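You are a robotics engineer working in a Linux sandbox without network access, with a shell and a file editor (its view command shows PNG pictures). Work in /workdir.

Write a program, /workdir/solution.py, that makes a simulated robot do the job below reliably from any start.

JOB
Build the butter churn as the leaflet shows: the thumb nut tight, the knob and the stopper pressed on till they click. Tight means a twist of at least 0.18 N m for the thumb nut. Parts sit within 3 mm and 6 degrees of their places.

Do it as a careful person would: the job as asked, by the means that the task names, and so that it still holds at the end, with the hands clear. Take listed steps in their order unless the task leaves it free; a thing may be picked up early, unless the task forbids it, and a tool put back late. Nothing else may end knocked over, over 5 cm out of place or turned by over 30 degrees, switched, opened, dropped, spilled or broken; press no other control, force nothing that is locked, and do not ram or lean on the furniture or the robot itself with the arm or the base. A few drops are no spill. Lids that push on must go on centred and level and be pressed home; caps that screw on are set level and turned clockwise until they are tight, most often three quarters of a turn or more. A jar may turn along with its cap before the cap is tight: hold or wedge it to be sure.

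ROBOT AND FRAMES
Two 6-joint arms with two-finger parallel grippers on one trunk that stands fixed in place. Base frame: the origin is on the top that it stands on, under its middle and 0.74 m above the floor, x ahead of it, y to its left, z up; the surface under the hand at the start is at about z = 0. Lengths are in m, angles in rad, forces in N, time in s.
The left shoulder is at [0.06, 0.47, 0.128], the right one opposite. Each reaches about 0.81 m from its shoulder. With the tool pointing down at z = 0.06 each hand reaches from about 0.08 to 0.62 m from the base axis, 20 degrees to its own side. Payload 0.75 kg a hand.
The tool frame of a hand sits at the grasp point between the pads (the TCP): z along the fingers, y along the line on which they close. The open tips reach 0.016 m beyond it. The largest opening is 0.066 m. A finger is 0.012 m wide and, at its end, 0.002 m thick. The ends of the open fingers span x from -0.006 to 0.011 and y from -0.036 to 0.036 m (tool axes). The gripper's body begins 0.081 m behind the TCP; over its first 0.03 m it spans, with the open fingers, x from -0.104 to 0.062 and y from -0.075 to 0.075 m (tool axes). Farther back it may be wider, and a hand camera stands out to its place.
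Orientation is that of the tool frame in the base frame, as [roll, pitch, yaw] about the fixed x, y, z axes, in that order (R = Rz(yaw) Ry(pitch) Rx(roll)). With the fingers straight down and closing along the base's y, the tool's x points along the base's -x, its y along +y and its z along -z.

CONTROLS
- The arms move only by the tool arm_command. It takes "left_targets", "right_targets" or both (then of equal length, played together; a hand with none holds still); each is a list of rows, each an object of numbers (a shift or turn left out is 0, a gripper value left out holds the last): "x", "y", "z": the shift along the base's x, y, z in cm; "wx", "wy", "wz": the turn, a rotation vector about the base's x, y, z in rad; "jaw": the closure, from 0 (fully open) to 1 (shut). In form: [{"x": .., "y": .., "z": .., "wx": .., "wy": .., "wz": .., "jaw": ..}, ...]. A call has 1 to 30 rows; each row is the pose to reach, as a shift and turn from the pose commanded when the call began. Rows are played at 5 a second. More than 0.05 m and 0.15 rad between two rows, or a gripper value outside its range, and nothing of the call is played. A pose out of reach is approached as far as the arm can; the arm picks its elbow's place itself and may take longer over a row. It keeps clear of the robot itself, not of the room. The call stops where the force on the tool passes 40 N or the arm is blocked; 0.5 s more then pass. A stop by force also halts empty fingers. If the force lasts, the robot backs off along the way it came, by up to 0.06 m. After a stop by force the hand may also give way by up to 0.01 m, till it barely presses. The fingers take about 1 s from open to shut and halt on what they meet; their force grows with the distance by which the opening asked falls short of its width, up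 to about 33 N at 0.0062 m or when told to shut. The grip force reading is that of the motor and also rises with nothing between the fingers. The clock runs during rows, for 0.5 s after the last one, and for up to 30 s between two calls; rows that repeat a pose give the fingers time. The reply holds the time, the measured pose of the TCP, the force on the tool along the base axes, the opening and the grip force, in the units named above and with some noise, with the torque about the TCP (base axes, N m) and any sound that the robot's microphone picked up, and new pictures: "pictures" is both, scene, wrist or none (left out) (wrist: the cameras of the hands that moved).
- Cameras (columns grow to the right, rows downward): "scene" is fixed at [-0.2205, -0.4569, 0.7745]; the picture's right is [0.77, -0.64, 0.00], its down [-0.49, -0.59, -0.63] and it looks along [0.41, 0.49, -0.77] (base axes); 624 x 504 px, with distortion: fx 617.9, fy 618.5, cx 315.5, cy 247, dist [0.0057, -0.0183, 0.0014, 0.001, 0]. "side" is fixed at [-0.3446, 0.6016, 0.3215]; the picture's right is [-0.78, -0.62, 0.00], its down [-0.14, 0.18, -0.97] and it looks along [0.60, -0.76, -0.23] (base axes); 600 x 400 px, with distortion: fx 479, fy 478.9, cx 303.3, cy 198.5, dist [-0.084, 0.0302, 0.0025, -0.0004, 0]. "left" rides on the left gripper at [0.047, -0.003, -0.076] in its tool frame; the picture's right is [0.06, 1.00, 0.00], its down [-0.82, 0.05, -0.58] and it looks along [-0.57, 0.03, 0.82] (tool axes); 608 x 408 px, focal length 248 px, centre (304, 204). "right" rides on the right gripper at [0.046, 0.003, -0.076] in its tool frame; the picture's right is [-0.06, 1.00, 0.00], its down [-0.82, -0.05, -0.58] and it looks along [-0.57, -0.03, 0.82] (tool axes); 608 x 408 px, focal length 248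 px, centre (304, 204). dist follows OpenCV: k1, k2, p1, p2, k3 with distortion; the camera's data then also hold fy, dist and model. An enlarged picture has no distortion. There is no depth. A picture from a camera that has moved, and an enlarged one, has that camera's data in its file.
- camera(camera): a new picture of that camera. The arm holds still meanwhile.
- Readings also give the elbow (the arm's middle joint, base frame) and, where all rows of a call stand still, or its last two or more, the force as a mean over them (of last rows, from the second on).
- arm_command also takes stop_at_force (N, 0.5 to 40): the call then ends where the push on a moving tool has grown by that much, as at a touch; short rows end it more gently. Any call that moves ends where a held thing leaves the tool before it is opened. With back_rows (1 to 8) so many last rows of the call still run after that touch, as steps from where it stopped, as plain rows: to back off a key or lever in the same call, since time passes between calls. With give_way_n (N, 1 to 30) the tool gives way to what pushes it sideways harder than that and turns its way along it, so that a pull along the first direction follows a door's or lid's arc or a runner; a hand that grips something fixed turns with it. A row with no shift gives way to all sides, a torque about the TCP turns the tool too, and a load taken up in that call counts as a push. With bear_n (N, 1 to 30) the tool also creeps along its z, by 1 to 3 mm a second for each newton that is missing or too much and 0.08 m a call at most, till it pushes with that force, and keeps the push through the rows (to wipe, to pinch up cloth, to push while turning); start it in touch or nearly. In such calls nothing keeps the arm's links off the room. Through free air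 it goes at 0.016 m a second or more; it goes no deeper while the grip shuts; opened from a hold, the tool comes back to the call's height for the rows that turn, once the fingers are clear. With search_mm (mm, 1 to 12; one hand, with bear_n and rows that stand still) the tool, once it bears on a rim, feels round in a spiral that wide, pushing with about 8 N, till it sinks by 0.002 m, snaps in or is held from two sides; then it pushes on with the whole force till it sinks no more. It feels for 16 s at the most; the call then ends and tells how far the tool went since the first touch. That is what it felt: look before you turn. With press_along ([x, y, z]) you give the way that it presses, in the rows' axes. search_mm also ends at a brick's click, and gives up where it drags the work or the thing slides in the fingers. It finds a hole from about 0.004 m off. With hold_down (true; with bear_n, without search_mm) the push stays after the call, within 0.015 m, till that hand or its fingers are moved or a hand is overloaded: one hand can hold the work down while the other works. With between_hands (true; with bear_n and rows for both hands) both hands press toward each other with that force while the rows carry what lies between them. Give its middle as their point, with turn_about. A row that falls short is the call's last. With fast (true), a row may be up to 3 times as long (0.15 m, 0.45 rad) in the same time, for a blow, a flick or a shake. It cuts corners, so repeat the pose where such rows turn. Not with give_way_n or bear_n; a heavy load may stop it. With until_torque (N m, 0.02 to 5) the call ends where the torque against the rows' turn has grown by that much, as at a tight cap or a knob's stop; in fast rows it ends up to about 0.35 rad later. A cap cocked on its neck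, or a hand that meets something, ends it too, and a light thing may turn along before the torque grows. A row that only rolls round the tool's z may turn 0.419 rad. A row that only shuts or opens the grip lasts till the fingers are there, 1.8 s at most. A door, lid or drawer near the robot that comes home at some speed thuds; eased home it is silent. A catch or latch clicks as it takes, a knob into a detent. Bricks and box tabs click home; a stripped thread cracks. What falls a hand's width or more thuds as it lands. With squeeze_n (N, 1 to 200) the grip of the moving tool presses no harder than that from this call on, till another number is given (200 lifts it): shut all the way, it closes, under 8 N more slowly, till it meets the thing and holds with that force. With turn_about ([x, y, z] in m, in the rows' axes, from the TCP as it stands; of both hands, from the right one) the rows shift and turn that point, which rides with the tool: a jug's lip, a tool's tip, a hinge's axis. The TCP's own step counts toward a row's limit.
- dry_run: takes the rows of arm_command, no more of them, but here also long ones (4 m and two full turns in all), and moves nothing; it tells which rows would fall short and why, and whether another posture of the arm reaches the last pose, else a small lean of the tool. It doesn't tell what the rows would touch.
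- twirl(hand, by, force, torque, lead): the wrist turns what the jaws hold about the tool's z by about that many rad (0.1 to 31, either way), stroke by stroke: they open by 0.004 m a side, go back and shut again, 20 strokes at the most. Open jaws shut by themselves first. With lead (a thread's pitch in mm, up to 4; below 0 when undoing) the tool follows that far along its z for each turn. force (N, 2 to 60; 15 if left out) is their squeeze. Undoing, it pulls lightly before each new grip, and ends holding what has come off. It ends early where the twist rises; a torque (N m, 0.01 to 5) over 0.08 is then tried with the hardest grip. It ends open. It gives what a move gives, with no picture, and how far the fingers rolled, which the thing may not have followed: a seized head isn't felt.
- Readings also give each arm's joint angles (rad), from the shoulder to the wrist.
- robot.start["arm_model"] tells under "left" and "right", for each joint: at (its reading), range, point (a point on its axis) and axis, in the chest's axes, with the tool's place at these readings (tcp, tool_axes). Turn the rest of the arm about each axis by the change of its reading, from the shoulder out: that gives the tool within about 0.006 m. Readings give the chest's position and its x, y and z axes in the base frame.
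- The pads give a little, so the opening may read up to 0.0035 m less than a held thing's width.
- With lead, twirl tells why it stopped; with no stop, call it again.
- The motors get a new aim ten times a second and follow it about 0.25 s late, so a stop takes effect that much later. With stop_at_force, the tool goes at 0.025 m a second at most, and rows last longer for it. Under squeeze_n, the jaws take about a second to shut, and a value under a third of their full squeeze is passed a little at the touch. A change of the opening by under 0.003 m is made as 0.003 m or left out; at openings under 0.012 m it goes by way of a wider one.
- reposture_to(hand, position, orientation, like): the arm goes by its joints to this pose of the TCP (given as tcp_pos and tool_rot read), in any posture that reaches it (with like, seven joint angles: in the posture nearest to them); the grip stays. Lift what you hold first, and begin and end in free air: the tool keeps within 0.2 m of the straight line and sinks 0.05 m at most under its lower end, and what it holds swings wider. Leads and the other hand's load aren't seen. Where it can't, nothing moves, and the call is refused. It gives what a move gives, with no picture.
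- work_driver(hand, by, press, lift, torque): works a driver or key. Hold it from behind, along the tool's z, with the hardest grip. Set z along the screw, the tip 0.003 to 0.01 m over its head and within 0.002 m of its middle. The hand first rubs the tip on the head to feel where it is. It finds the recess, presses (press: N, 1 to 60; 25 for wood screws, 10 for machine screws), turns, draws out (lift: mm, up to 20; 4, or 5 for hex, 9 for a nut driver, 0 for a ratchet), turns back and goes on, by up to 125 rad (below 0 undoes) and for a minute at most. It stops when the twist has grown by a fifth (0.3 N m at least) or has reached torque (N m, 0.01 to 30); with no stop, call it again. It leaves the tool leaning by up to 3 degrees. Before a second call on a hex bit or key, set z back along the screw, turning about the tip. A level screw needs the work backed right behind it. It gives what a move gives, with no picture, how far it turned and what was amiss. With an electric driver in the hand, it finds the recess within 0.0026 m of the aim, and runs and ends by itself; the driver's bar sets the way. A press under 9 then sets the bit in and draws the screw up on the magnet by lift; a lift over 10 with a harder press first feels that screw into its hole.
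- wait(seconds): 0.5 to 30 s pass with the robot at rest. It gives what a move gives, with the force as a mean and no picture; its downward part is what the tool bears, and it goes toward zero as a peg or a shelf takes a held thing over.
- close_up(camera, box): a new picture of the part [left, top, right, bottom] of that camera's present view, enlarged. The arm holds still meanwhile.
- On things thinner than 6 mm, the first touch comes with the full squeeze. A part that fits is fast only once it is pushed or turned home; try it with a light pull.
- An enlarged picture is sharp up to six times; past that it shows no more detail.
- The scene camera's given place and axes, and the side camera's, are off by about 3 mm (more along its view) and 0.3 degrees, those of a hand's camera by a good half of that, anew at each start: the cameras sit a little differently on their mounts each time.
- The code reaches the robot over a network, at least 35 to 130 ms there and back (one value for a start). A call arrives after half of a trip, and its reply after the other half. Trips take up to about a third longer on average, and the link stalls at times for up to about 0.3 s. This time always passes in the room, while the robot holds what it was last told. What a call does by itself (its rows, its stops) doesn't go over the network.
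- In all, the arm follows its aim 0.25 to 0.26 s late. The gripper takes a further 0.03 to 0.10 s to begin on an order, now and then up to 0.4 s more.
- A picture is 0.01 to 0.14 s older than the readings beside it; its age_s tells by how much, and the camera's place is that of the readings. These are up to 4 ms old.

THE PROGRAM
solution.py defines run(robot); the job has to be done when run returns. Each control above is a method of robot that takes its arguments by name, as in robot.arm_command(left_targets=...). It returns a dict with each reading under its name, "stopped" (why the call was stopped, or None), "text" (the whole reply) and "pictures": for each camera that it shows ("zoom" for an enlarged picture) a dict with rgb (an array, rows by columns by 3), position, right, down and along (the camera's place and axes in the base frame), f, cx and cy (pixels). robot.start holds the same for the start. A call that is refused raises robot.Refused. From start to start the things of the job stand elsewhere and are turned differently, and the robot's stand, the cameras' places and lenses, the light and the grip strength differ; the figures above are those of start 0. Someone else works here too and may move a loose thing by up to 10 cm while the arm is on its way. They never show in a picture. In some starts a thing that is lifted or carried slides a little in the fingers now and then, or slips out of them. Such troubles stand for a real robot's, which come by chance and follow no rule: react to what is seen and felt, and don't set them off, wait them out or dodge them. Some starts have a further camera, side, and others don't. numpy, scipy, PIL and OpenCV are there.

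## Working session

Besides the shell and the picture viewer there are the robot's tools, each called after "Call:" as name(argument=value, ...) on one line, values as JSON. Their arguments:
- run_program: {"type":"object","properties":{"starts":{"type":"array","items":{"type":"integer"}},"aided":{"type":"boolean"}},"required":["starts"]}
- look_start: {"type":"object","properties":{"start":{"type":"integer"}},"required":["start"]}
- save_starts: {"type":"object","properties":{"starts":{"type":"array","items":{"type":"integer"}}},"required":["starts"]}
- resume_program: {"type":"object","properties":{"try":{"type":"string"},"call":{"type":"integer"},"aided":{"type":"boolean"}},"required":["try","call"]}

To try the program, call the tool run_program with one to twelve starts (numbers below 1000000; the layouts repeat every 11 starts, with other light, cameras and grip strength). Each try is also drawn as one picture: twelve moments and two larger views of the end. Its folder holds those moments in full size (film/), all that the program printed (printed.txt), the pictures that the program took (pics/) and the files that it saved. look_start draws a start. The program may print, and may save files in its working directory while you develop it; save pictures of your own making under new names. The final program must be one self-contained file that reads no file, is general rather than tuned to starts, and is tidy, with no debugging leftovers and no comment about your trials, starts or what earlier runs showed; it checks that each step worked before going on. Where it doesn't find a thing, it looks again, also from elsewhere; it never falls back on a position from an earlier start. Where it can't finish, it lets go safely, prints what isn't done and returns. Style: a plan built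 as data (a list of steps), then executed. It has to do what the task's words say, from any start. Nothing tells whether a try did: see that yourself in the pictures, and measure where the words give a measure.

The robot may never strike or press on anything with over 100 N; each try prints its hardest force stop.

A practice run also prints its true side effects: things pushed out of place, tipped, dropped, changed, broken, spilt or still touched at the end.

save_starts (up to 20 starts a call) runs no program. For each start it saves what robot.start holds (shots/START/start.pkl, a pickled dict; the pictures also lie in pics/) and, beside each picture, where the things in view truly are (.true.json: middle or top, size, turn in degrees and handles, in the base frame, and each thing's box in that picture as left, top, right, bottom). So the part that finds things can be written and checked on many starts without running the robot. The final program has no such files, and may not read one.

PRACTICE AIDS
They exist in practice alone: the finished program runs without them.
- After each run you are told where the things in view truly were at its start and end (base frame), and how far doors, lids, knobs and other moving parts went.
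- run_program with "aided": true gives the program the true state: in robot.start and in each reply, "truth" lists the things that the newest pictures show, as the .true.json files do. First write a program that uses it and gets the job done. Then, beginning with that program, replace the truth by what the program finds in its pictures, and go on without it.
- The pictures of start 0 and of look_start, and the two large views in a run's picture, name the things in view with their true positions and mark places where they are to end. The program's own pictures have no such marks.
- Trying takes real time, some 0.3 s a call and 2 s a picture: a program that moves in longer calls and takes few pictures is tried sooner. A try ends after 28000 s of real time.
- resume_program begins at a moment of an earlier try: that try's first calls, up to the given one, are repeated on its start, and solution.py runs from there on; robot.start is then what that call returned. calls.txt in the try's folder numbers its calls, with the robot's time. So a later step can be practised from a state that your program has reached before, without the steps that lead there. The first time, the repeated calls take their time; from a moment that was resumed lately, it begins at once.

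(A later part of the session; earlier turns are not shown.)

```bash
cd /workdir && wc -l src/* && cat mk.sh && cat src/i_build.py
```

```text
   83 src/a_head.py
  259 src/b_arm.py
  122 src/c_shapes.py
   49 src/d_parts.py
  254 src/e_vision.py
  134 src/f_hand.py
  106 src/g_plan.py
  227 src/h_bench.py
  635 src/i_build.py
 1869 total
#!/bin/bash
cd /workdir; cat src/*.py > solution.py; if [ "$1" != final ]; then cat devtail.py >> solution.py; echo "$1" >> solution.py; fi; python3 -c "exec(open('solution.py').read())" && wc -l solution.py


# ---------------------------------------------------------------- carrying out the steps

TIP_REACH = 16 * MM
TIP = UP * TIP_REACH
TRIES = 6


class Task:
    """One step of the plan as it is carried out. After a setback it recovers and is performed again."""

    def __init__(self, bench, step, part="pot"):
        self.bench, self.step = bench, step
        self.hand, self.thing = bench.hands[step.hand], bench.things[part]

    def choose(self, options, spared, opening=None):
        """The cheapest choice of (cost, choice, poses) whose poses the hand reaches, clear of all but the spared."""
        hand, ranked = self.hand, []
        for cost, choice, goals in options:
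            path = [hand.solve(goal, margin=0.02) for goal in goals]
            if all(joints is not None for joints in path):
                gap = self.bench.gaps(hand, path, spared, opening).min()
                if gap > -8 * MM:
                    ranked.append((cost + max(12 - gap / MM, 0) / 3 + max(map(hand.strain, path)), choice, goals))
        for spare, (_, choice, goals) in itertools.product((8 * MM, 0), sorted(ranked, key=lambda option: option[0])[:12]):
            with suppress(Setback):
                path = self.bench.route(hand, goals[0], opening)
                if hand.permits(path + hand.line(shifted(goals[-1], -UP * spare), 20 * MM, path[-1])):
                    return choice
        raise Setback(f"no pose of the {hand.side} hand suits the {self.thing.name}")

    def align(self, aim, point, watch, tolerance, above=0.0):
        """Moves, looks and corrects till a point of the tool is in line with where the aim has it, and so far above."""
        hand = self.hand

        def error():
            return apply(aim(), point()) + UP * above - apply(hand.pose, point())

        for _ in range(3):
            tilt = np.linalg.norm(turn_vector(aim()[:3, :3] @ hand.pose[:3, :3].T)[:2])
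            if tilt > 1.8 * DEG or np.linalg.norm(error()[:2]) > 4 * MM or abs(error()[2]) > 7 * MM:
                hand.move(shifted(aim(), UP * above), 10 * MM)
            for _ in range(2):
                if abs(error()[2]) > 1.5 * MM:
                    hand.dip(-error()[2])
            hand.trim(point(), aim(), 0.65 * tolerance)
            watch()
            if np.linalg.norm(hand.miss(point(), aim())[:2]) < tolerance and abs(error()[2]) < 2.5 * MM:
                return

    def rise(self):
        """Takes the fingertips, and what they hold, straight up to over all that stands near them."""
        hand, tips = self.hand, apply(self.hand.pose, TIP)
        near = [top[2] for top, radius in self.bench.columns() if np.linalg.norm((top - tips)[:2]) < radius + 60 * MM]
        level = max(near + [40 * MM]) + 12 * MM
        lowest = min(tips[2], hand.held.pose[2, 3] if hand.held else np.inf)
        if lowest < level - 3 * MM:
            try:
                hand.move(shifted(hand.pose, UP * (level - lowest)), 12 * MM, learn=False)
            except Setback:
                hand.dip(lowest - level, learn=False)

    def recover(self):
        self.rise()

    def abandon(self):
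        self.recover()


class Surveying(Task):
    def perform(self):
        self.bench.survey(self.step)


class Shifting(Task):
    OPENING = 28 * MM

    def pinch(self, angle, side, lean, shift):
        rotation = hand_rotation(angle + side * 90 * DEG, lean)
        tips = self.thing.centre + turn(UP * angle)[:, 0] * self.thing.shape.face_radii.mean() - UP * 14 * MM + shift
        return pose(tips - rotation @ [3 * MM, 0, TIP_REACH], rotation)

    def way(self, margin):
        """The shift that brings the pot so far inside its limits."""
        place, low, high = self.thing.centre[:2], np.array(self.step.low) * MM, np.array(self.step.high) * MM
        return np.r_[np.where((place < low) | (place > high), np.clip(place, low + margin, high - margin) - place, 0), 0]

    def slide(self):
        bench, hand, pot = self.bench, self.hand, self.thing
        way, options = self.way(10 * MM), []
        for choice in itertools.product(np.arange(0, 360, 30) * DEG, (1, -1), (0, 12 * DEG)):
            goals = [self.pinch(*choice, shift) for shift in (UP * 80 * MM, 0, way)]
            options.append((2 * abs(unit(way) @ goals[0][:3, 0]) + 0.3 * abs(yaw_of(goals[0])) + choice[2], choice, goals))
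        choice = self.choose(options, bench.stack, self.OPENING)
        bench.travel(hand, self.pinch(*choice, UP * 80 * MM), self.OPENING)
        expected = pot.centre
        if not bench.sight(hand, pot, 20 * MM) or np.linalg.norm(pot.centre - expected) > 15 * MM:
            return
        hand.move(self.pinch(*choice, 0), 12 * MM)
        hand.grip(0, 25)
        if hand.opening < 6 * MM:
            hand.move(shifted(hand.pose, way), 4 * MM, learn=False)
            bench.shift_with(pot, Snapshot(hand), shifted(pot.pose, way))
            pot.stay += 1
        hand.grip(self.OPENING)
        hand.move(shifted(hand.pose, UP * 80 * MM), 15 * MM)

    def perform(self):
        if self.thing.frame is None:
            self.bench.find_churn(self.hand)
        for _ in range(3):
            if self.way(0).any():
                self.bench.rest(self.bench.other(self.hand))
                self.slide()
                self.bench.find_churn(self.hand)

    def recover(self):
        self.hand.grip(self.OPENING)
        self.rise()


class Setting(Task):
    """Takes a part and sets it on its seat."""

    def __init__(self, bench, step):
        super().__init__(bench, step, step.part)
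        self.grip, self.opening = step.grip, (step.grip.width + 16) * MM
        self.gate = step.gates[0]
        self.stance = self.home = None
        self.tried = []
        self.angle = self.held_score = self.setbacks = 0
        self.touching = False

    @property
    def guide(self):
        return self.bench.things[self.gate.guide]

    # ------------------------------------------------------------ taking

    def grasp(self, lift, stance=None):
        yaw, lean, sway = stance or self.stance
        placed = self.thing.pose
        rotation = hand_rotation(yaw + (heading(placed) if self.grip.yaws else 0), lean, sway)
        tips = apply(placed, UP * (self.grip.tips * MM + lift))
        return pose(tips - rotation @ [self.grip.pad * MM, 0, TIP_REACH], rotation)

    def choose_stance(self, lift):
        grip, options = self.grip, []
        for yaw, lean, sway in itertools.product(grip.yaws or range(-120, 121, 20), grip.leans, grip.sways):
            stance = (yaw * DEG, lean * DEG, sway * DEG)
            goals = [self.grasp(height, stance) for height in (lift, 0)]
            twist = yaw_of(goals[0]) if grip.facing is None else wrap((yaw - grip.facing) * DEG)
            tried = sum(abs(wrap(stance[0] - old, np.pi)) < 25 * DEG for old in self.tried)
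            options.append((0.5 * grip.leans.index(lean) + 0.1 * abs(sway) + abs(twist) + 2 * tried, stance, goals))
        self.stance = self.choose(options, [self.thing] + self.bench.under(self.thing.centre), self.opening)

    def hover_over_part(self, lift):
        """Brings the open hand over the part, wherever it now is."""
        bench, hand, thing = self.bench, self.hand, self.thing
        for _ in range(3):
            if thing.frame is None:
                bench.survey(TRAYS[hand.side])
            if thing.frame is None:
                break
            self.choose_stance(lift)
            bench.travel(hand, self.grasp(lift), self.opening)
            expected = thing.centre
            if not bench.sight(hand, thing, 20 * MM, np.pi if thing.shape.radius < 20 * MM else 20 * DEG):
                thing.frame = None
            elif np.linalg.norm(thing.centre - expected) < 25 * MM:
                return
        raise Setback(f"the {thing.name} isn't found")

    def watch_part(self):
        view = self.hand.look(self.thing.surroundings(8 * MM, max(self.thing.shape.face[2] - 70 * MM, 0)))
        if not self.bench.see(view, self.thing, 5 * MM, 3 * MM, 1.5 * DEG, 6 * DEG):
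            raise Setback(f"the {self.thing.name} is no longer under the hand")

    def is_gripped(self):
        return -5.5 * MM < self.hand.opening - self.grip.width * MM < 2.5 * MM

    def take(self):
        bench, hand, thing, grip = self.bench, self.hand, self.thing, self.grip
        over = thing.shape.height - grip.tips * MM + 5 * MM
        self.hover_over_part(over + 25 * MM)
        self.tried.append(self.stance[0])
        for lift, tolerance in ((over, 2.5 * MM), (0, 1.2 * MM)):
            self.align(lambda: self.grasp(lift), lambda: TIP, self.watch_part, tolerance)
        stood, on_stack = thing.pose, bench.under(thing.centre)
        self.home = self.home if on_stack else stood
        hand.grip(0, grip.squeeze)
        if not self.is_gripped():
            raise Setback(f"the fingers missed the {thing.name}")
        hand.held, self.held_score, self.touching, self.setbacks = thing, 1.0, False, 0
        thing.place(hand, stood)
        thing.local = shifted(thing.local, [0, -apply(thing.local, UP * grip.tips * MM)[1], 0])
        hand.move(shifted(hand.pose, UP * 40 * MM), 10 * MM)
        self.watch_held(hand.look(thing.surroundings(6 * MM)))
        if thing.name in HOLDERS:
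            radius, height = np.array(HOLDERS[thing.name]) * MM
            bench.holders.setdefault(thing.name, (np.r_[stood[:2, 3], height], radius))
        if on_stack:
            self.rise()

    def slips(self):
        """The poses to which the part may have slid or tipped in the fingers, and how much better each has to fit."""
        thing, pads = self.thing, self.hand.pose @ pose(0.75 * TIP)
        for drop in np.arange(0, min(thing.shape.height - self.grip.tips * MM, 30 * MM), 5 * MM):
            yield shifted(thing.pose, -UP * drop), 0.02
        for axis in np.array([(1, 0, 0), (-1, 0, 0), (0, 1, 0), (0, -1, 0)]):
            yield pads @ pose(rotation=turn(axis * 10 * DEG)) @ inverse(pads) @ thing.pose, 0.05

    def watch_held(self, view):
        """Finds how the part sits in the fingers."""
        bench, thing = self.bench, self.thing
        if not self.is_gripped():
            raise Setback(f"the {thing.name} has slipped out")
        fit = bench.match(view, thing, thing.pose, 1.5 * MM, 1.5 * MM, 0.7 * DEG, 3 * DEG)
        if fit.score < 0.9 * self.held_score:
            for guess, margin in self.slips():
                slipped = bench.match(view, thing, guess, 6 * MM, 8 * MM, 6 * DEG, 20 * DEG)
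                fit = slipped if slipped.score > fit.score + margin else fit
        if not bench.holds_up(thing, fit) and fit.score < 0.75 * self.held_score:
            raise Setback(f"the {thing.name} isn't seen in the fingers")
        self.held_score = fit.score
        thing.place(self.hand, view.frame.pose @ fit.pose)

    # ------------------------------------------------------------ building in

    def seat(self, height, angle=None):
        """The part's pose with its foot at a height over the table, in line with its guide."""
        angle = self.angle if angle is None else angle
        if self.step.key is not None:
            angle += heading(self.bench.things["shaft"].pose) + self.step.key * DEG
        return pose(apply(self.guide.pose, [self.step.radius * MM, 0, height - self.guide.foot]), turn(UP * angle))

    def carry(self, height, angle=None):
        return self.seat(height, angle) @ inverse(self.thing.local)

    def height(self):
        """How high the part's foot is over the table."""
        return self.thing.pose[2, 3] - self.guide.pose[2, 3] + self.guide.foot

    def stand_off(self, angle):
        goal = self.carry(self.bench.top + 22 * MM, angle)
        if self.step.beside:
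            goal = self.carry(self.bench.top + 22 * MM, angle - yaw_of(goal))
            return shifted(goal, [0, self.step.beside * MM * (1 if self.hand.side == "left" else -1), 0])
        return shifted(goal, turn(UP * yaw_of(goal))[:, 0] * self.step.ahead * MM)

    def choose_angle(self):
        step, options = self.step, []
        for angle in np.arange(0, 360, 15 if step.key is None else 60) * DEG:
            goals = [self.stand_off(angle), self.carry(self.bench.top, angle), self.carry((step.foot + step.drop) * MM, angle)]
            cost = abs(yaw_of(goals[1])) if step.heading is None else abs(wrap(angle - step.heading * DEG))
            options.append((cost, angle, goals[bool(step.beside):]))
        self.angle = self.choose(options, self.bench.under(self.seat(self.bench.top)[:3, 3]))

    def inspect_stack(self):
        """Looks at the pot or its lid, then closer at the guide; tells whether they are where they were."""
        bench, hand, guide, base = self.bench, self.hand, self.guide, self.bench.base
        if not bench.sight(hand, base, 25 * MM, 0.0 if bench.things["stopper"] in bench.stack else 15 * DEG):
            return False
        if guide is base:
            return True
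        guide.place(base.frame, pose(base.pose[:3, 3] + UP * (guide.foot - base.foot), turn(UP * heading(guide.pose))))
        lowest = max(guide.shape.height - (55 if base.name == "pot" else 30) * MM, 0)
        view = hand.look(guide.surroundings(18 * MM if base.name == "pot" else 8 * MM, lowest))
        span = 8 * MM if base.name == "pot" else 3 * MM
        return bench.see(view, guide, span, 1.5 * MM, 0.7 * DEG, np.pi, alone=True)

    def hover_over_stack(self):
        bench, hand = self.bench, self.hand
        self.gate, self.touching = self.step.gates[0], False
        for _ in range(3):
            self.choose_angle()
            bench.travel(hand, self.stand_off(self.angle))
            expected = bench.base.centre
            if not self.inspect_stack():
                bench.find_churn(hand)
            elif np.linalg.norm(bench.base.centre - expected) < 25 * MM:
                self.choose_angle()
                return
        raise Setback("the churn isn't where it is looked for")

    def watch_both(self):
        """Sees the held part and the gate's landmark in one view. Once they may touch, that may be pushed or hidden."""
        thing, landmark = self.thing, self.bench.things[self.gate.landmark or self.gate.guide]
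        circle = disc(np.clip(thing.shape.radius + 8 * MM, 20 * MM, 30 * MM))
        points = apply(thing.pose, [(x, y, z) for x, y in circle for z in (-20 * MM, min(thing.shape.height, 35 * MM))])
        if len(landmark.shape.face_radii):
            points = np.vstack([points, landmark.surroundings(2 * MM, landmark.shape.face[2])])
        view = self.hand.look(points)
        self.watch_held(view)
        alone, spin = self.touching and landmark.hinge is not None, 0.0 if landmark.name == "lid" else 4 * DEG
        seen = any(self.bench.see(view, landmark, span, 1 * MM, 0.5 * DEG, spin, alone) for span in (3.5 * MM, 8 * MM))
        if not (seen or self.touching or self.bench.see(view, self.bench.base, 8 * MM, 1 * MM, 0.5 * DEG)):
            raise Setback(f"the {landmark.name} isn't seen under the {thing.name}")
        if self.gate.peeps:
            self.bench.see(view, self.guide, 2 * MM, 1 * MM, 0.5 * DEG, 12 * DEG, alone=True)

    def line_up(self, height, tolerance, above):
        self.align(lambda: self.carry(height), lambda: self.thing.local[:3, 3], self.watch_both, tolerance, above)

    def rub(self, size, fading, count):
        """Leans on the part a little and stirs it round."""
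        self.hand.shake(self.hand.command + 0.006 * np.eye(6)[1], size, 60 * DEG, fading, count)

    def pass_gate(self, gate):
        """Sets the part in line, pushes it gently into the fit, and rubs it round on the rim if it doesn't go in."""
        inside, self.gate = (gate.height - gate.depth) * MM, gate
        for attempt in range(4):
            self.line_up(gate.height * MM, gate.tolerance * MM, 4 * MM)
            self.hand.dip(self.height() - inside + 4.5 * MM, learn=False)
            if (attempt or self.height() > inside - 0.5 * MM) and self.is_gripped():
                self.rub(0.018 + 0.006 * attempt, 0.96, 18)
            self.watch_both()
            beside = np.linalg.norm((self.thing.pose - self.seat(inside))[:2, 3])
            if self.height() < inside and beside < 5 * MM and self.thing.is_level:
                return
        raise Setback(f"the {self.thing.name} doesn't go in")

    def lower(self, height):
        """Takes the part down to a height, and on the way into the middle of the churn if it is on a leaning shaft."""
        guide = self.guide
        if guide.hinge is not None:
            lean = (self.bench.base.centre - guide.centre) * [1, 1, 0]
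            guide.place(guide.frame, tipped(guide.pose, guide.hinge, guide.shape.face, lean))
        for level in (max(self.height() - 10 * MM, height), height):
            if self.height() > level + 1.5 * MM:
                self.hand.move(self.carry(level), 8 * MM, learn=False)
        for slack in (2.5 * MM, 4 * MM, 5 * MM, 5 * MM):
            if self.height() < height + slack:
                return
            self.hand.dip(3 * MM, learn=False)
            self.rub(0.018, 0.9, 9)
        raise Setback(f"the {self.thing.name} sticks on its way down")

    def release(self, height):
        """Opens the fingers; from now on the part belongs to the stack, with its foot at this height."""
        bench, hand, thing = self.bench, self.hand, self.thing
        hand.grip((self.grip.width + 10) * MM)
        hand.held = None
        thing.foot = self.step.foot * MM
        thing.place(Snapshot(hand), self.seat(height))
        thing.stay += 1
        bench.stack.append(thing)
        bench.things["shaft"].hinge = None if bench.things["bush"] in bench.stack else UP * 9 * MM

    def put_on(self):
        self.lower((self.step.foot + self.step.drop) * MM)
        self.release(self.step.foot * MM)

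    def unstack(self):
        """Counts the part as loose again, so that it is taken anew."""
        self.bench.stack.remove(self.thing)
        self.thing.foot = self.thing.pose[2, 3]

    def fasten(self):
        """A part that is merely set only has to be down on its seat."""
        self.check_seat(6 * MM)

    def look_at_seat(self):
        """Finds the part on the stack; tells how far from its seat it is."""
        thing = self.thing
        self.rise()
        view = self.hand.look(thing.surroundings(10 * MM, max(thing.shape.face[2] - 70 * MM, 0)))
        expected = thing.pose
        for lift in (0, 8 * MM, 16 * MM):
            thing.place(view.frame, shifted(expected, UP * lift))
            if self.bench.see(view, thing, 8 * MM, 6 * MM, 3 * DEG, 10 * DEG, alone=True):
                return (thing.pose - self.seat(thing.foot))[:3, 3]
        thing.place(view.frame, expected)
        if self.setbacks > 1:
            self.unstack()
            self.count_as_lost()
        raise Setback(f"the {thing.name} isn't seen on the churn")

    def check_seat(self, leeway):
        """A part that is beside its seat, canted or more than the leeway over it has to be taken anew."""
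        error = self.look_at_seat()
        if np.linalg.norm(error[:2]) > 8 * MM or error[2] > leeway or not self.thing.is_level:
            self.unstack()
            raise Setback(f"the {self.thing.name} isn't down on its seat")

    def perform(self):
        """Goes on from wherever the part is: loose, in the hand or on the stack."""
        bench = self.bench
        if self.thing not in bench.stack:
            bench.rest(bench.other(self.hand))
            if bench.base.frame is None:
                bench.find_churn(self.hand)
            if not self.hand.held:
                self.take()
            self.hover_over_stack()
            self.line_up(bench.top + 7 * MM, 1.5 * MM, 0.0)
            self.touching = True
            for gate in self.step.gates:
                self.pass_gate(gate)
            self.put_on()
        self.fasten()
        self.withdraw()

    def withdraw(self):
        self.rise()

    def put_back(self):
        hand, goal = self.hand, self.home @ inverse(self.thing.local)
        self.bench.travel(hand, shifted(goal, UP * 40 * MM))
        hand.move(shifted(goal, UP * MM), 8 * MM)
        hand.grip(self.opening)
        hand.held = None
        self.count_as_lost()
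        self.rise()

    def count_as_lost(self):
        self.thing.frame, self.thing.foot = None, FEET[self.thing.name] * MM

    def recover(self):
        """Gets the hand clear. A part that fails again is taken anew, or looked for elsewhere if it isn't on the stack."""
        bench, hand, thing = self.bench, self.hand, self.thing
        self.setbacks += 1
        if hand.held:
            hand.call("wait", seconds=1)
        if hand.held and not self.is_gripped():
            if self.touching:
                self.release(self.step.foot * MM)
            else:
                hand.held = None
                self.count_as_lost()
        if not hand.held and hand.opening > 2 * MM:
            hand.grip(max(hand.opening, (self.grip.width + 10) * MM))
        self.withdraw()
        if hand.held and bench.base.name == "pot":
            Shifting(bench, replace(RECENTRE_POT, hand=bench.other(hand).side)).perform()
        if hand.held and self.setbacks > 1 and thing.name not in HOLDERS:
            self.put_back()
        if thing in bench.stack:
            bench.find_churn(hand)
            if thing is not bench.base and self.inspect_stack():
                thing.place(self.guide.frame, self.seat(self.height()))

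    def abandon(self):
        with suppress(Setback):
            self.recover()
        if self.hand.held:
            self.put_back()


class Pressing(Setting):
    """Sets a part into its fit and presses it home with the shut fingers."""

    FORCES = (10, 14, 18, 21, 24, 27, 30)

    def __init__(self, bench, step):
        super().__init__(bench, step)
        bench.link.sounds.clear()

    def has_clicked(self):
        return any(word in sound for sound in self.bench.link.sounds for word in ("snap", "click"))

    def put_on(self):
        self.release(self.height())

    def fingertips_on(self, stance, lift):
        rotation = hand_rotation(*stance)
        return pose(apply(self.thing.pose, UP * (self.thing.shape.height + lift)) - rotation @ TIP, rotation)

    def fasten(self):
        hand, options = self.hand, []
        if self.has_clicked():
            return
        self.check_seat(14 * MM)
        for twist, lean in itertools.product(np.array([0, -20, 20, -40, 40]) * DEG, np.array([6, 12, 18, 24]) * DEG):
            stance = (yaw_of(hand.pose) + twist, lean)
            options.append((5 * lean + abs(twist), stance, [self.fingertips_on(stance, lift) for lift in (35 * MM, 0)]))
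        stance = self.choose(options, [self.thing, self.guide], 0.0)
        self.bench.travel(hand, self.fingertips_on(stance, 35 * MM), 0.0)
        hand.grip(0, 33)
        self.align(lambda: self.fingertips_on(stance, 7 * MM), lambda: TIP, lambda: None, 1 * MM)
        hand.dip(7 * MM, learn=False)
        for force in self.FORCES:
            if not self.has_clicked():
                hand.send([hand.command] * 10, bear_n=force, press_along=[0, 0, -1])
        hand.dip(-45 * MM, learn=False)
        hand.forget_command()
        self.rise()
        hand.grip(45 * MM)
        if not self.has_clicked():
            raise Setback(f"the {self.thing.name} hasn't clicked")
        self.thing.place(Snapshot(hand), self.seat(self.thing.foot))


class Blocker:
    """The shut fingers of a free hand stand in the crank's way, so that the shaft can't turn with the nut."""

    RADIUS, HEIGHT = 36 * MM, 151 * MM

    def __init__(self, bench, hand):
        self.bench, self.hand = bench, hand
        self.centre = self.angle = self.stood = None
        self.near = False

    def stance(self, out, rise=0.0, lean=78 * DEG):
        rotation = hand_rotation(self.angle, lean)
        tips = np.r_[self.centre[:2], self.HEIGHT + rise] + turn(UP * self.angle)[:, 0] * (self.RADIUS + out)
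        return pose(tips - rotation @ [3 * MM, 0, TIP_REACH], rotation)

    def go_in(self):
        bench, hand = self.bench, self.hand
        crank = heading(bench.things["crank"].pose)
        self.angle = next(angle for angle in np.array([80, 90, 70, 60, 100, 50]) * DEG if abs(wrap(angle - crank)) > 24 * DEG)
        self.centre = bench.base.centre
        bench.travel(hand, self.stance(118 * MM, 40 * MM, 20 * DEG), 0.0)
        self.near = True
        hand.move(self.stance(58 * MM, 15 * MM))
        for out in (30 * MM, 0):
            self.centre = bench.glance(hand)
            hand.move(self.stance(out), 8 * MM)
        self.stood = np.array(hand.read("tcp_pos"))

    def is_pushed(self):
        return np.linalg.norm((self.hand.read("tcp_pos") - self.stood)[:2]) > 3 * MM

    def go_out(self):
        if self.near:
            self.hand.move(self.stance(58 * MM, 15 * MM), 12 * MM)
            self.hand.move(self.stance(118 * MM, 40 * MM, 20 * DEG))
            self.near = False


class Screwing(Setting):
    """Sets the nut on its thread and turns it by half turns till it is tight. Then it turns the freed crank on, by the
    nut, to where its pin is easy to reach and to see."""

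    TORQUE, STROKES, CRANK_HEADING = 0.28, 24, -35 * DEG

    def __init__(self, bench, step):
        super().__init__(bench, step)
        self.blocker = Blocker(bench, bench.other(self.hand))
        self.tight = False

    def put_on(self):
        self.hand.dip(3 * MM, -90 * DEG - yaw_of(self.hand.pose), learn=False, until_torque=self.TORQUE)
        self.release(self.height())

    def regrip(self):
        rotation = hand_rotation(yaw_of(self.hand.pose))
        return pose(np.r_[self.thing.centre[:2], self.seat((self.step.foot + 7) * MM)[2, 3]] - rotation @ TIP, rotation)

    def watch_nut(self):
        base = self.bench.base
        view = self.hand.look(base.surroundings(2 * MM, base.shape.face[2]))
        any(self.bench.see(view, base, span, 1.5 * MM, 0.5 * DEG) for span in (8 * MM, 25 * MM))
        if not self.bench.see(view, self.thing, 3 * MM, 4 * MM, 1 * DEG, alone=True):
            raise Setback("the nut isn't seen on the shaft")

    def stroke(self, angle):
        """Grips the nut anew and turns it; tells whether it resisted."""
        hand = self.hand
        hand.dip(-2 * MM, -angle / 2 - yaw_of(hand.pose), learn=False)
        self.watch_nut()
        if np.linalg.norm(hand.miss(TIP, self.regrip())[:2]) > 1.5 * MM or abs((self.regrip() - hand.pose)[2, 3]) > 2.5 * MM:
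            self.align(self.regrip, lambda: TIP, self.watch_nut, 1.5 * MM)
        hand.grip(0, 200)
        if not self.is_gripped():
            raise Setback("the fingers missed the nut")
        turned = hand.dip(2 * MM, angle, learn=False, until_torque=self.TORQUE * (1 if angle < 0 else 1.5))
        if not self.is_gripped():
            self.rise()
        hand.grip(self.opening)
        return not turned

    def tighten(self):
        """The nut is tight when it resists, down on the washer, so hard that the blocker gives way, or twice running."""
        stops = 0
        for _ in range(self.STROKES):
            stops = stops + 1 if self.stroke(-np.pi) else 0
            if stops > 1 or stops and self.blocker.is_pushed():
                if self.height() < (self.step.foot + 3) * MM:
                    return
                self.stroke(np.pi)
                stops = 0
        raise Setback("the nut doesn't get tight")

    def fasten(self):
        hand, crank = self.hand, self.bench.things["crank"]
        if self.tight:
            return
        if np.linalg.norm((self.regrip() - hand.pose)[:3, 3]) > 15 * MM:
            self.bench.travel(hand, shifted(self.regrip(), UP * 25 * MM), self.opening)
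            self.align(self.regrip, lambda: TIP, self.watch_nut, 2.5 * MM, 25 * MM)
        self.blocker.go_in()
        self.tighten()
        self.tight = True
        self.blocker.go_out()
        self.stroke(self.CRANK_HEADING - self.blocker.angle - 15 * DEG)
        crank.place(crank.frame, spun(crank.pose, self.CRANK_HEADING - heading(crank.pose)))

    def withdraw(self):
        self.rise()
        self.hand.dip(0, -yaw_of(self.hand.pose))
        self.blocker.go_out()


TASKS = {"survey": Surveying, "shift": Shifting, "set": Setting, "press": Pressing, "screw": Screwing}


def carry_out(task):
    """Tries a task till it is done; gives the last setback if it can't be."""
    for attempt in range(1, TRIES + 1):
        try:
            return task.perform()
        except Setback as setback:
            with suppress(Setback):
                task.recover() if attempt < TRIES else task.abandon()
            if attempt == TRIES:
                return setback


def execute(bench, plan):
    for index, step in enumerate(plan):
        setback = carry_out(TASKS[step.kind](bench, step))
        if setback and isinstance(step, Step):
            left = [later.part for later in plan[index:] if isinstance(later, Step)]
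            print(f"Not done: {', '.join(left)} ({setback}).")
            break
    for hand in bench.hands.values():
        with suppress(Setback):
            bench.rest(hand)


def run(robot):
    execute(Bench(robot), PLAN)
```

```bash
cd /workdir && cat devtail.py && cat mock.py
```

```text
# ======== development tail
import pickle, time, traceback
_print, DEBUG = print, open('debug.txt', 'w')
def print(*a, **k):
    _print(*a, file=DEBUG, flush=True)
    if not str(a[0]).startswith((' ', '==', 'CHECK', 'PRESS', 'TWIRL')): _print(*a)
LOG, FITS, NOW = [], [], {"n": 0, "truth": {}, "pic": None, "step": ""}
NAMES = {'churn pot': 'pot', 'churn shaft': 'shaft', 'wooden dasher': 'dasher', 'blue spacer': 'spacer', 'churn lid': 'lid', 'white bush': 'bush',
         'red crank': 'crank', 'steel washer': 'washer', 'green stopper': 'stopper', 'thumb nut': 'nut', 'black knob': 'knob'}
_call, _match, _look, _run, _perform, _align, _lower = Link.call, Bench.match, Hand.look, run, Setting.perform, Task.align, Setting.lower
def _logged(s, name, **kw):
    NOW["n"] += 1
    r = _call(s, name, **kw)
    if "truth" in r and r.get("pictures"):
        NOW["truth"] = {}
        for t in r["truth"]:
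            if t["name"] in NAMES: NOW["truth"].setdefault(NAMES[t["name"]], []).append(t)
    LOG.append(dict(n=NOW["n"], name=name, kw=kw, step=NOW["step"], r={k: v for k, v in r.items() if k != "pictures"}))
    if r.get("stopped"): print(f"   #{NOW['n']} STOPPED", r["stopped"])
    if "heard" in r: print(f"   #{NOW['n']} SOUND", r["heard"])
    return r
Link.call = _logged
def _looked(s, points=None):
    v = _look(s, points); v.n = NOW["n"]; return v
Hand.look = _looked
def _matched(s, view, thing, guess, span, slack, tilt, spin, alone=False):
    f = _match(s, view, thing, guess, span, slack, tilt, spin, alone); h = view.frame.hand; cam = view.frame.pose; held = thing is h.held
    W = cam @ f.pose; d = (apply(W, thing.shape.face) - apply(guess, thing.shape.face)) / MM
    tr = NOW["truth"].get(thing.name.split()[-1], []); e = ""
    if tr and f.count:
        mid = apply(W, [0.027 * (thing.name == "crank"), 0, thing.shape.height / 2]); t = min(tr, key=lambda t: np.linalg.norm(mid - t["centre"]))
        e = f" err {np.round((mid - t['centre']) / MM).astype(int)} tilt {t['tilt']}/{np.arccos(min(W[2, 2], 1)) / DEG:.1f}"
        if thing.shape.period: e += f" yaw {wrap(heading(W) - (t['yaw'] + 30 * (thing.shape.period < 2)) * DEG, thing.shape.period) / DEG:.0f}"
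    print(f"     #{view.n} {'held ' if held else ''}{thing.name} s{span / MM:.0f} {f.score:.2f}/{f.count}{'' if s.holds_up(thing, f) else ' NO'} d {np.round(d, 1) if f.count else ''}{e}")
    FITS.append(dict(n=view.n, name=thing.name, side=h.side, held=held, guess=inverse(cam) @ guess, pose=f.pose, score=f.score, count=f.count, cam=cam,
                     args=(span, slack, tilt, spin), mount=h.mount, opening=h.opening, step=NOW["step"], joints=view.frame.joints, truth=tr,
                     blinds=[(k, p, a) for sh, p, a in s.blinds(view, thing, alone) for k in SHAPES if SHAPES[k] is sh]))
    return f
Bench.match = _matched
def _aligned(s, aim, point, watch, tolerance, above=0.0):
    def w():
        watch(); e = apply(aim(), point()) - apply(s.hand.pose, point())
        print(f"   align tol {tolerance / MM:.1f} miss {np.round(s.hand.miss(point(), aim())[:2] / MM, 1)} above {-e[2] / MM:.1f} rot {np.round(turn_vector(aim()[:3, :3] @ s.hand.pose[:3, :3].T) / DEG, 1)}")
    return _align(s, aim, point, w, tolerance, above)
_trim, _dip = Arm.trim, Arm.dip
def _trimmed(s, point, goal, tolerance):
    m, n = s.miss(point, goal), NOW["n"]; _trim(s, point, goal, tolerance)
    print(f"    trim {np.round(m[:2] / MM, 1)} -> {np.round(s.miss(point, goal)[:2] / MM, 1)} in {NOW['n'] - n}")
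def _dipped(s, depth, *a, **k):
    q, z = s.joints, s.pose[2, 3]; r = _dip(s, depth, *a, **k)
    print(f"    dip {depth / MM:.1f} -> {(z - s.pose[2, 3]) / MM:.1f} dq {np.round((s.joints - q) * 1e3).astype(int)}"); return r
Arm.trim, Arm.dip = _trimmed, _dipped
Task.align = _aligned
def _lowered(s, height):
    _lower(s, height)
    print(f"   lower to {height / MM:.1f} -> {s.height() / MM:.1f} F {s.hand.read('contact_force')}")
Setting.lower = _lowered
_gate, _shake = Setting.pass_gate, Arm.shake
def _gated(s, gate):
    n = NOW["n"]; _gate(s, gate); print(f"   GATE {s.thing.name}/{s.guide.name} passed by {gate.height - s.height() / MM:.1f} lat {np.linalg.norm((s.thing.pose - s.seat(0))[:2, 3]) / MM:.1f} in {NOW['n'] - n} calls")
def _shaken(s, command, size, stride, *a):
    z = s.pose[2, 3]; r = _shake(s, command, size, stride, *a)
    if stride < 3: print(f"    RUB sank {(z - s.pose[2, 3]) / MM:.1f}")
    return r
Setting.pass_gate, Arm.shake = _gated, _shaken
def save(tag, obj):
    link = obj.link if isinstance(obj, Bench) else obj.bench.link
    ids = {id(link): "link", **{id(v): k for k, v in SHAPES.items()}}
    class P(pickle.Pickler):
        def persistent_id(s, o):
            if isinstance(o, Step): return "step:" + o.part
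            if isinstance(o, Grip): return "grip:" + next(p.part for p in PLAN if getattr(p, "grip", 0) is o)
            if isinstance(o, type) and globals().get(o.__name__) is o and o is not Rotation: return "class:" + o.__name__
            return ids.get(id(o))
        def reducer_override(s, o):
            return (object.__new__, (type(o),), o.__dict__) if type(o) in (Bench, Hand, Thing, Snapshot, Chain) or isinstance(o, Task) else NotImplemented
    with open(f"state_{tag.replace(' ', '_')}_{NOW['n']}.pkl", "wb") as f: P(f).dump(obj)
def resume(robot, states, last=None):
    import base64, io
    n, part, data = min(states, key=lambda e: np.abs(np.array(e[0]) - np.r_[robot.start["left_tcp_pos"], robot.start["right_tcp_pos"]]).sum())[1:]
    bench = load(io.BytesIO(base64.b64decode(data)), robot, n); names = [getattr(p, "part", "") for p in PLAN]
    for t in bench.stack[1:]:
        foot = PLAN[names.index(t.name)].foot * MM; t.place(t.frame, shifted(t.pose, UP * (foot - t.foot))); t.foot = foot
    if bench.things["bush"] in bench.stack: bench.things["shaft"].hinge = None
    execute(bench, PLAN[names.index(part):last and names.index(last) + 1])
    for hand in bench.hands.values(): bench.rest(hand)
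def load(file, robot, n):
    link = Link(robot); NOW["n"] = n
    class U(pickle.Unpickler):
        def persistent_load(s, k):
            kind, _, name = k.partition(":")
            if kind in ("step", "grip"):
                p = next(p for p in PLAN if isinstance(p, Step) and p.part == name); return p if kind == "step" else p.grip
            return link if k == "link" else globals()[name] if kind == "class" else SHAPES[k]
    return U(file).load()
def _performed(s):
    NOW["step"] = s.thing.name
    print(f"== {s.thing.name} #{NOW['n']} t {s.bench.link.reading['clock']} offsets {np.round(s.hand.offsets / DEG, 1)}")
    s.hand.call("wait", seconds=0.5); save(s.thing.name, s.bench)
    try: _perform(s)
    except Setback as e: print(f"SETBACK {s.thing.name} #{NOW['n']}: {e}"); s.bench.link.call("camera", camera="scene"); raise
    print(f"   stance {np.round(np.array(s.stance or 0) / DEG)} place yaw {yaw_of(s.hand.pose) / DEG:.0f}")
Setting.perform = _performed
_seat, _stroke, _send, _survey, _slide, _choose = Setting.look_at_seat, Screwing.stroke, Arm.send, Bench.survey, Shifting.slide, Shifting.perform
def _seated(s):
    r = _seat(s); print("CHECK", s.thing.name, np.round((s.thing.pose - s.seat(s.thing.foot))[:3, 3] / MM, 1)); return r
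def _stroked(s, angle):
    r = _stroke(s, angle); h = s.hand
    print("TWIRL", r, "yaw", round(yaw_of(h.pose) / DEG), "h", round(s.height() / MM, 1), "z", round(h.pose[2, 3] / MM, 1), "L", s.bench.other(h).read("tcp_pos"),
          [(k, NOW["truth"][k][0]["centre"], NOW["truth"][k][0]["yaw"]) for k in ("nut", "crank") if k in NOW["truth"]]); return r
def _sent(s, commands, opening=None, **o):
    r = _send(s, commands, opening, **o)
    if "bear_n" in o: print("PRESS", o["bear_n"], s.read("tcp_pos"), s.read("contact_force"))
    return r
def _surveyed(s, step):
    print(f"== survey {step.hand} #{NOW['n']}"); _survey(s, step)
    missing = [n for n in step.parts if s.things[n].frame is None]
    if missing: print("MISSING", missing)
def _slid(s):
    print("SLIDE", s.hand.side, np.round(s.thing.centre / MM), np.round(s.way(10 * MM) / MM)); _slide(s)
def _shifted(s):
    try: _choose(s)
    except Setback as e: print(f"SETBACK shift #{NOW['n']}: {e}"); raise
Setting.look_at_seat, Screwing.stroke, Arm.send, Bench.survey, Shifting.slide, Shifting.perform = _seated, _stroked, _sent, _surveyed, _slid, _shifted
RESUME = None
def run(robot):
    np.set_printoptions(suppress=True)
    try: RESUME(robot) if RESUME else _run(robot)
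    except Exception: print(traceback.format_exc())
    finally: print(f"end #{NOW['n']} t {LOG[-1]['r'].get('clock')}"); pickle.dump(dict(log=LOG, fits=FITS), open("log.pkl", "wb"))
import sys,glob,pickle,json,time,traceback
for f in sorted(glob.glob('src/*.py')): exec(compile(open(f).read(),f,'exec'))
np.set_printoptions(suppress=True,linewidth=200,precision=3)
NAMES={'churn pot':'pot','churn shaft':'shaft','wooden dasher':'dasher','blue spacer':'spacer','churn lid':'lid','white bush':'bush','red crank':'crank','steel washer':'washer','green stopper':'stopper','thumb nut':'nut','black knob':'knob'}
def true_pose(t):
    n=NAMES[t['name']]; T=pose([*t['centre'][:2],t['foot_top_z'][0]],turn(UP*t['yaw']*DEG))
    if n=='crank': T=T@pose([-0.027,0,0])
    if n in('dasher','shaft'): T=T@pose(rotation=turn(UP*30*DEG))
    return T
class Mock:
    class Refused(Exception): pass
    def __init__(s,st):
        s.start=pickle.load(open(f'shots/{st}/start.pkl','rb')); s.r=dict(s.start); s.W=[]; s.held={}; s.n=0
        for f in glob.glob(f'shots/{st}/pics/*.true.json'):
            d=json.load(open(f))
            for t in (d if isinstance(d,list) else d['things']):
                if t['name'] in NAMES and not any(np.allclose(true_pose(t),w[1],atol=.003) for w in s.W): s.W.append([NAMES[t['name']],true_pose(t)])
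        s.ch={k:Chain(s.start,k) for k in('left','right')}; s.q={k:np.array(s.start[k+'_joint angles'])[JOINTS] for k in s.ch}
        s.m={k:inverse(s.ch[k].forward(s.q[k]))@View(s.start['pictures'][k]).given for k in s.ch}
    def reply(s): return dict(s.r,stopped=None,text='',heard='snap',pictures={})
    def arm_command(s,left_targets=None,right_targets=None,**kw):
        s.n+=1
        for k,rows in(('left',left_targets),('right',right_targets)):
            if not rows: continue
            assert len(rows)<=30; O=s.ch[k].forward(s.q[k]); P=O
            for r in rows:
                T=pose(O[:3,3]+np.array([r['x'],r['y'],r['z']])/100,turn([r['wx'],r['wy'],r['wz']])@O[:3,:3])
                if np.linalg.norm(T[:3,3]-P[:3,3])>.05 or np.linalg.norm(turn_vector(T[:3,:3]@P[:3,:3].T))>.15: raise s.Refused('long row')
                P=T; s.q[k]=s.ch[k].solve(T,s.q[k]); s.r['clock']+=.2
                if k in s.held: s.held[k][0][1]=T@s.held[k][1]
            if 'jaw' in r:
                if r['jaw']==1:
                    w=min(s.W,key=lambda w:np.linalg.norm(apply(w[1],SHAPES[w[0]].face)-T[:3,3]))
                    g=[p.grip for p in PLAN if isinstance(p,Step) and p.part.endswith(w[0])]
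                    if g and w[1][2,3]<.016 and np.linalg.norm(w[1][:2,3]-T[:2,3])<.02: s.held[k]=(w,inverse(T)@w[1]); s.r[k+'_grip_width']=g[0].width*MM
                    else:
                        s.r[k+'_grip_width']=0.0
                        if w[0]=='pot': s.held[k]=(w,inverse(T)@w[1]); print('drag yaw',round(yaw_of(T)/DEG),end=' ')
                else:
                    s.r[k+'_grip_width']=(1-r['jaw'])*WIDEST
                    if k in s.held:
                        w=s.held.pop(k)[0]; w[1]=w[1] if w[0]=='pot' else TASK.seat(TASK.step.foot*MM)
            s.r[k+'_tcp_pos']=T[:3,3]; s.r[k+'_tool_rot']=Rotation.from_matrix(T[:3,:3]).as_euler('xyz'); s.r[k+'_joint angles']=np.insert(s.q[k],2,0)
        s.r['clock']+=.5; return s.reply()
    def dry_run(s,**kw): return dict(text='every row is in reach')
    def twirl(s,**kw): s.r['tw']=1; return s.reply()
    def wait(s,**kw): return s.reply()
    def camera(s,camera,box=None):
        if camera=='scene': return {}
        s.pics+=1; C=s.ch[camera].forward(s.q[camera])@s.m[camera]
        if box: assert 0<=box[0]<box[2]<=608 and 0<=box[1]<box[3]<=408,box
        p=dict(s.start['pictures'][camera],position=C[:3,3],right=C[:3,0],down=C[:3,1],along=C[:3,2]); p['rgb']=p['rgb'][::8,::8]
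        return dict(pictures={camera:p,'zoom':p},text='')
    close_up=camera; pics=0
def locate(view,shape,guess,span,*a,**k):
    cam=view.frame.pose; out=[Fit(inverse(cam)@T,.8,200,1) for n,T in M.W if SHAPES[n] is shape]
    out=[f for f in out if np.linalg.norm(apply(f.pose,shape.face)-apply(guess,shape.face))<span*1.4+.004]
    return out
HALF_DEADBAND*=1e-3
Arm.learn_band=lambda *a:None
_p=Setting.perform
def perf(s):
    global TASK; TASK=s
    try: _p(s)
    except Setback as e: print('SETBACK',e,end='|'); raise
    if 1: print(f'{s.thing.name[:7]} {s.g0/DEG:.0f}/{s.stance[1]/DEG:.0f}/{s.stance[2]/DEG:.0f}>{yaw_of(s.hand.pose)/DEG:.0f}'+(f' h{heading(s.thing.pose)/DEG:.0f}' if s.thing.name in('lid','crank') else ''),end='|')
Setting.perform=perf
_st=Screwing.stroke
def stk(s,a):
    Setting.is_gripped,old=lambda s:True,Setting.is_gripped
    try: _st(s,a)
    finally: Setting.is_gripped=old
    if a>-3: w=next(w for w in M.W if w[0]=='crank'); w[1]=spun(w[1],s.CRANK_HEADING-heading(w[1]))
    return True
Screwing.stroke=stk
_t=Setting.take
def tk(s): _t(s); s.g0=yaw_of(s.hand.pose)
Setting.take=tk
_print=print
def print(*a,**k):
    if not str(a[0])[:5] in('CHECK','PRESS','TWIRL'): _print(*a,**k)
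for st in map(int,sys.argv[1:]):
    M=Mock(st); t0=time.time(); print(st,len(M.W),end=': ')
    run(M); print(f"clock {M.r['clock']:.0f} pics {M.pics} cpu {time.time()-t0:.0f}")
```

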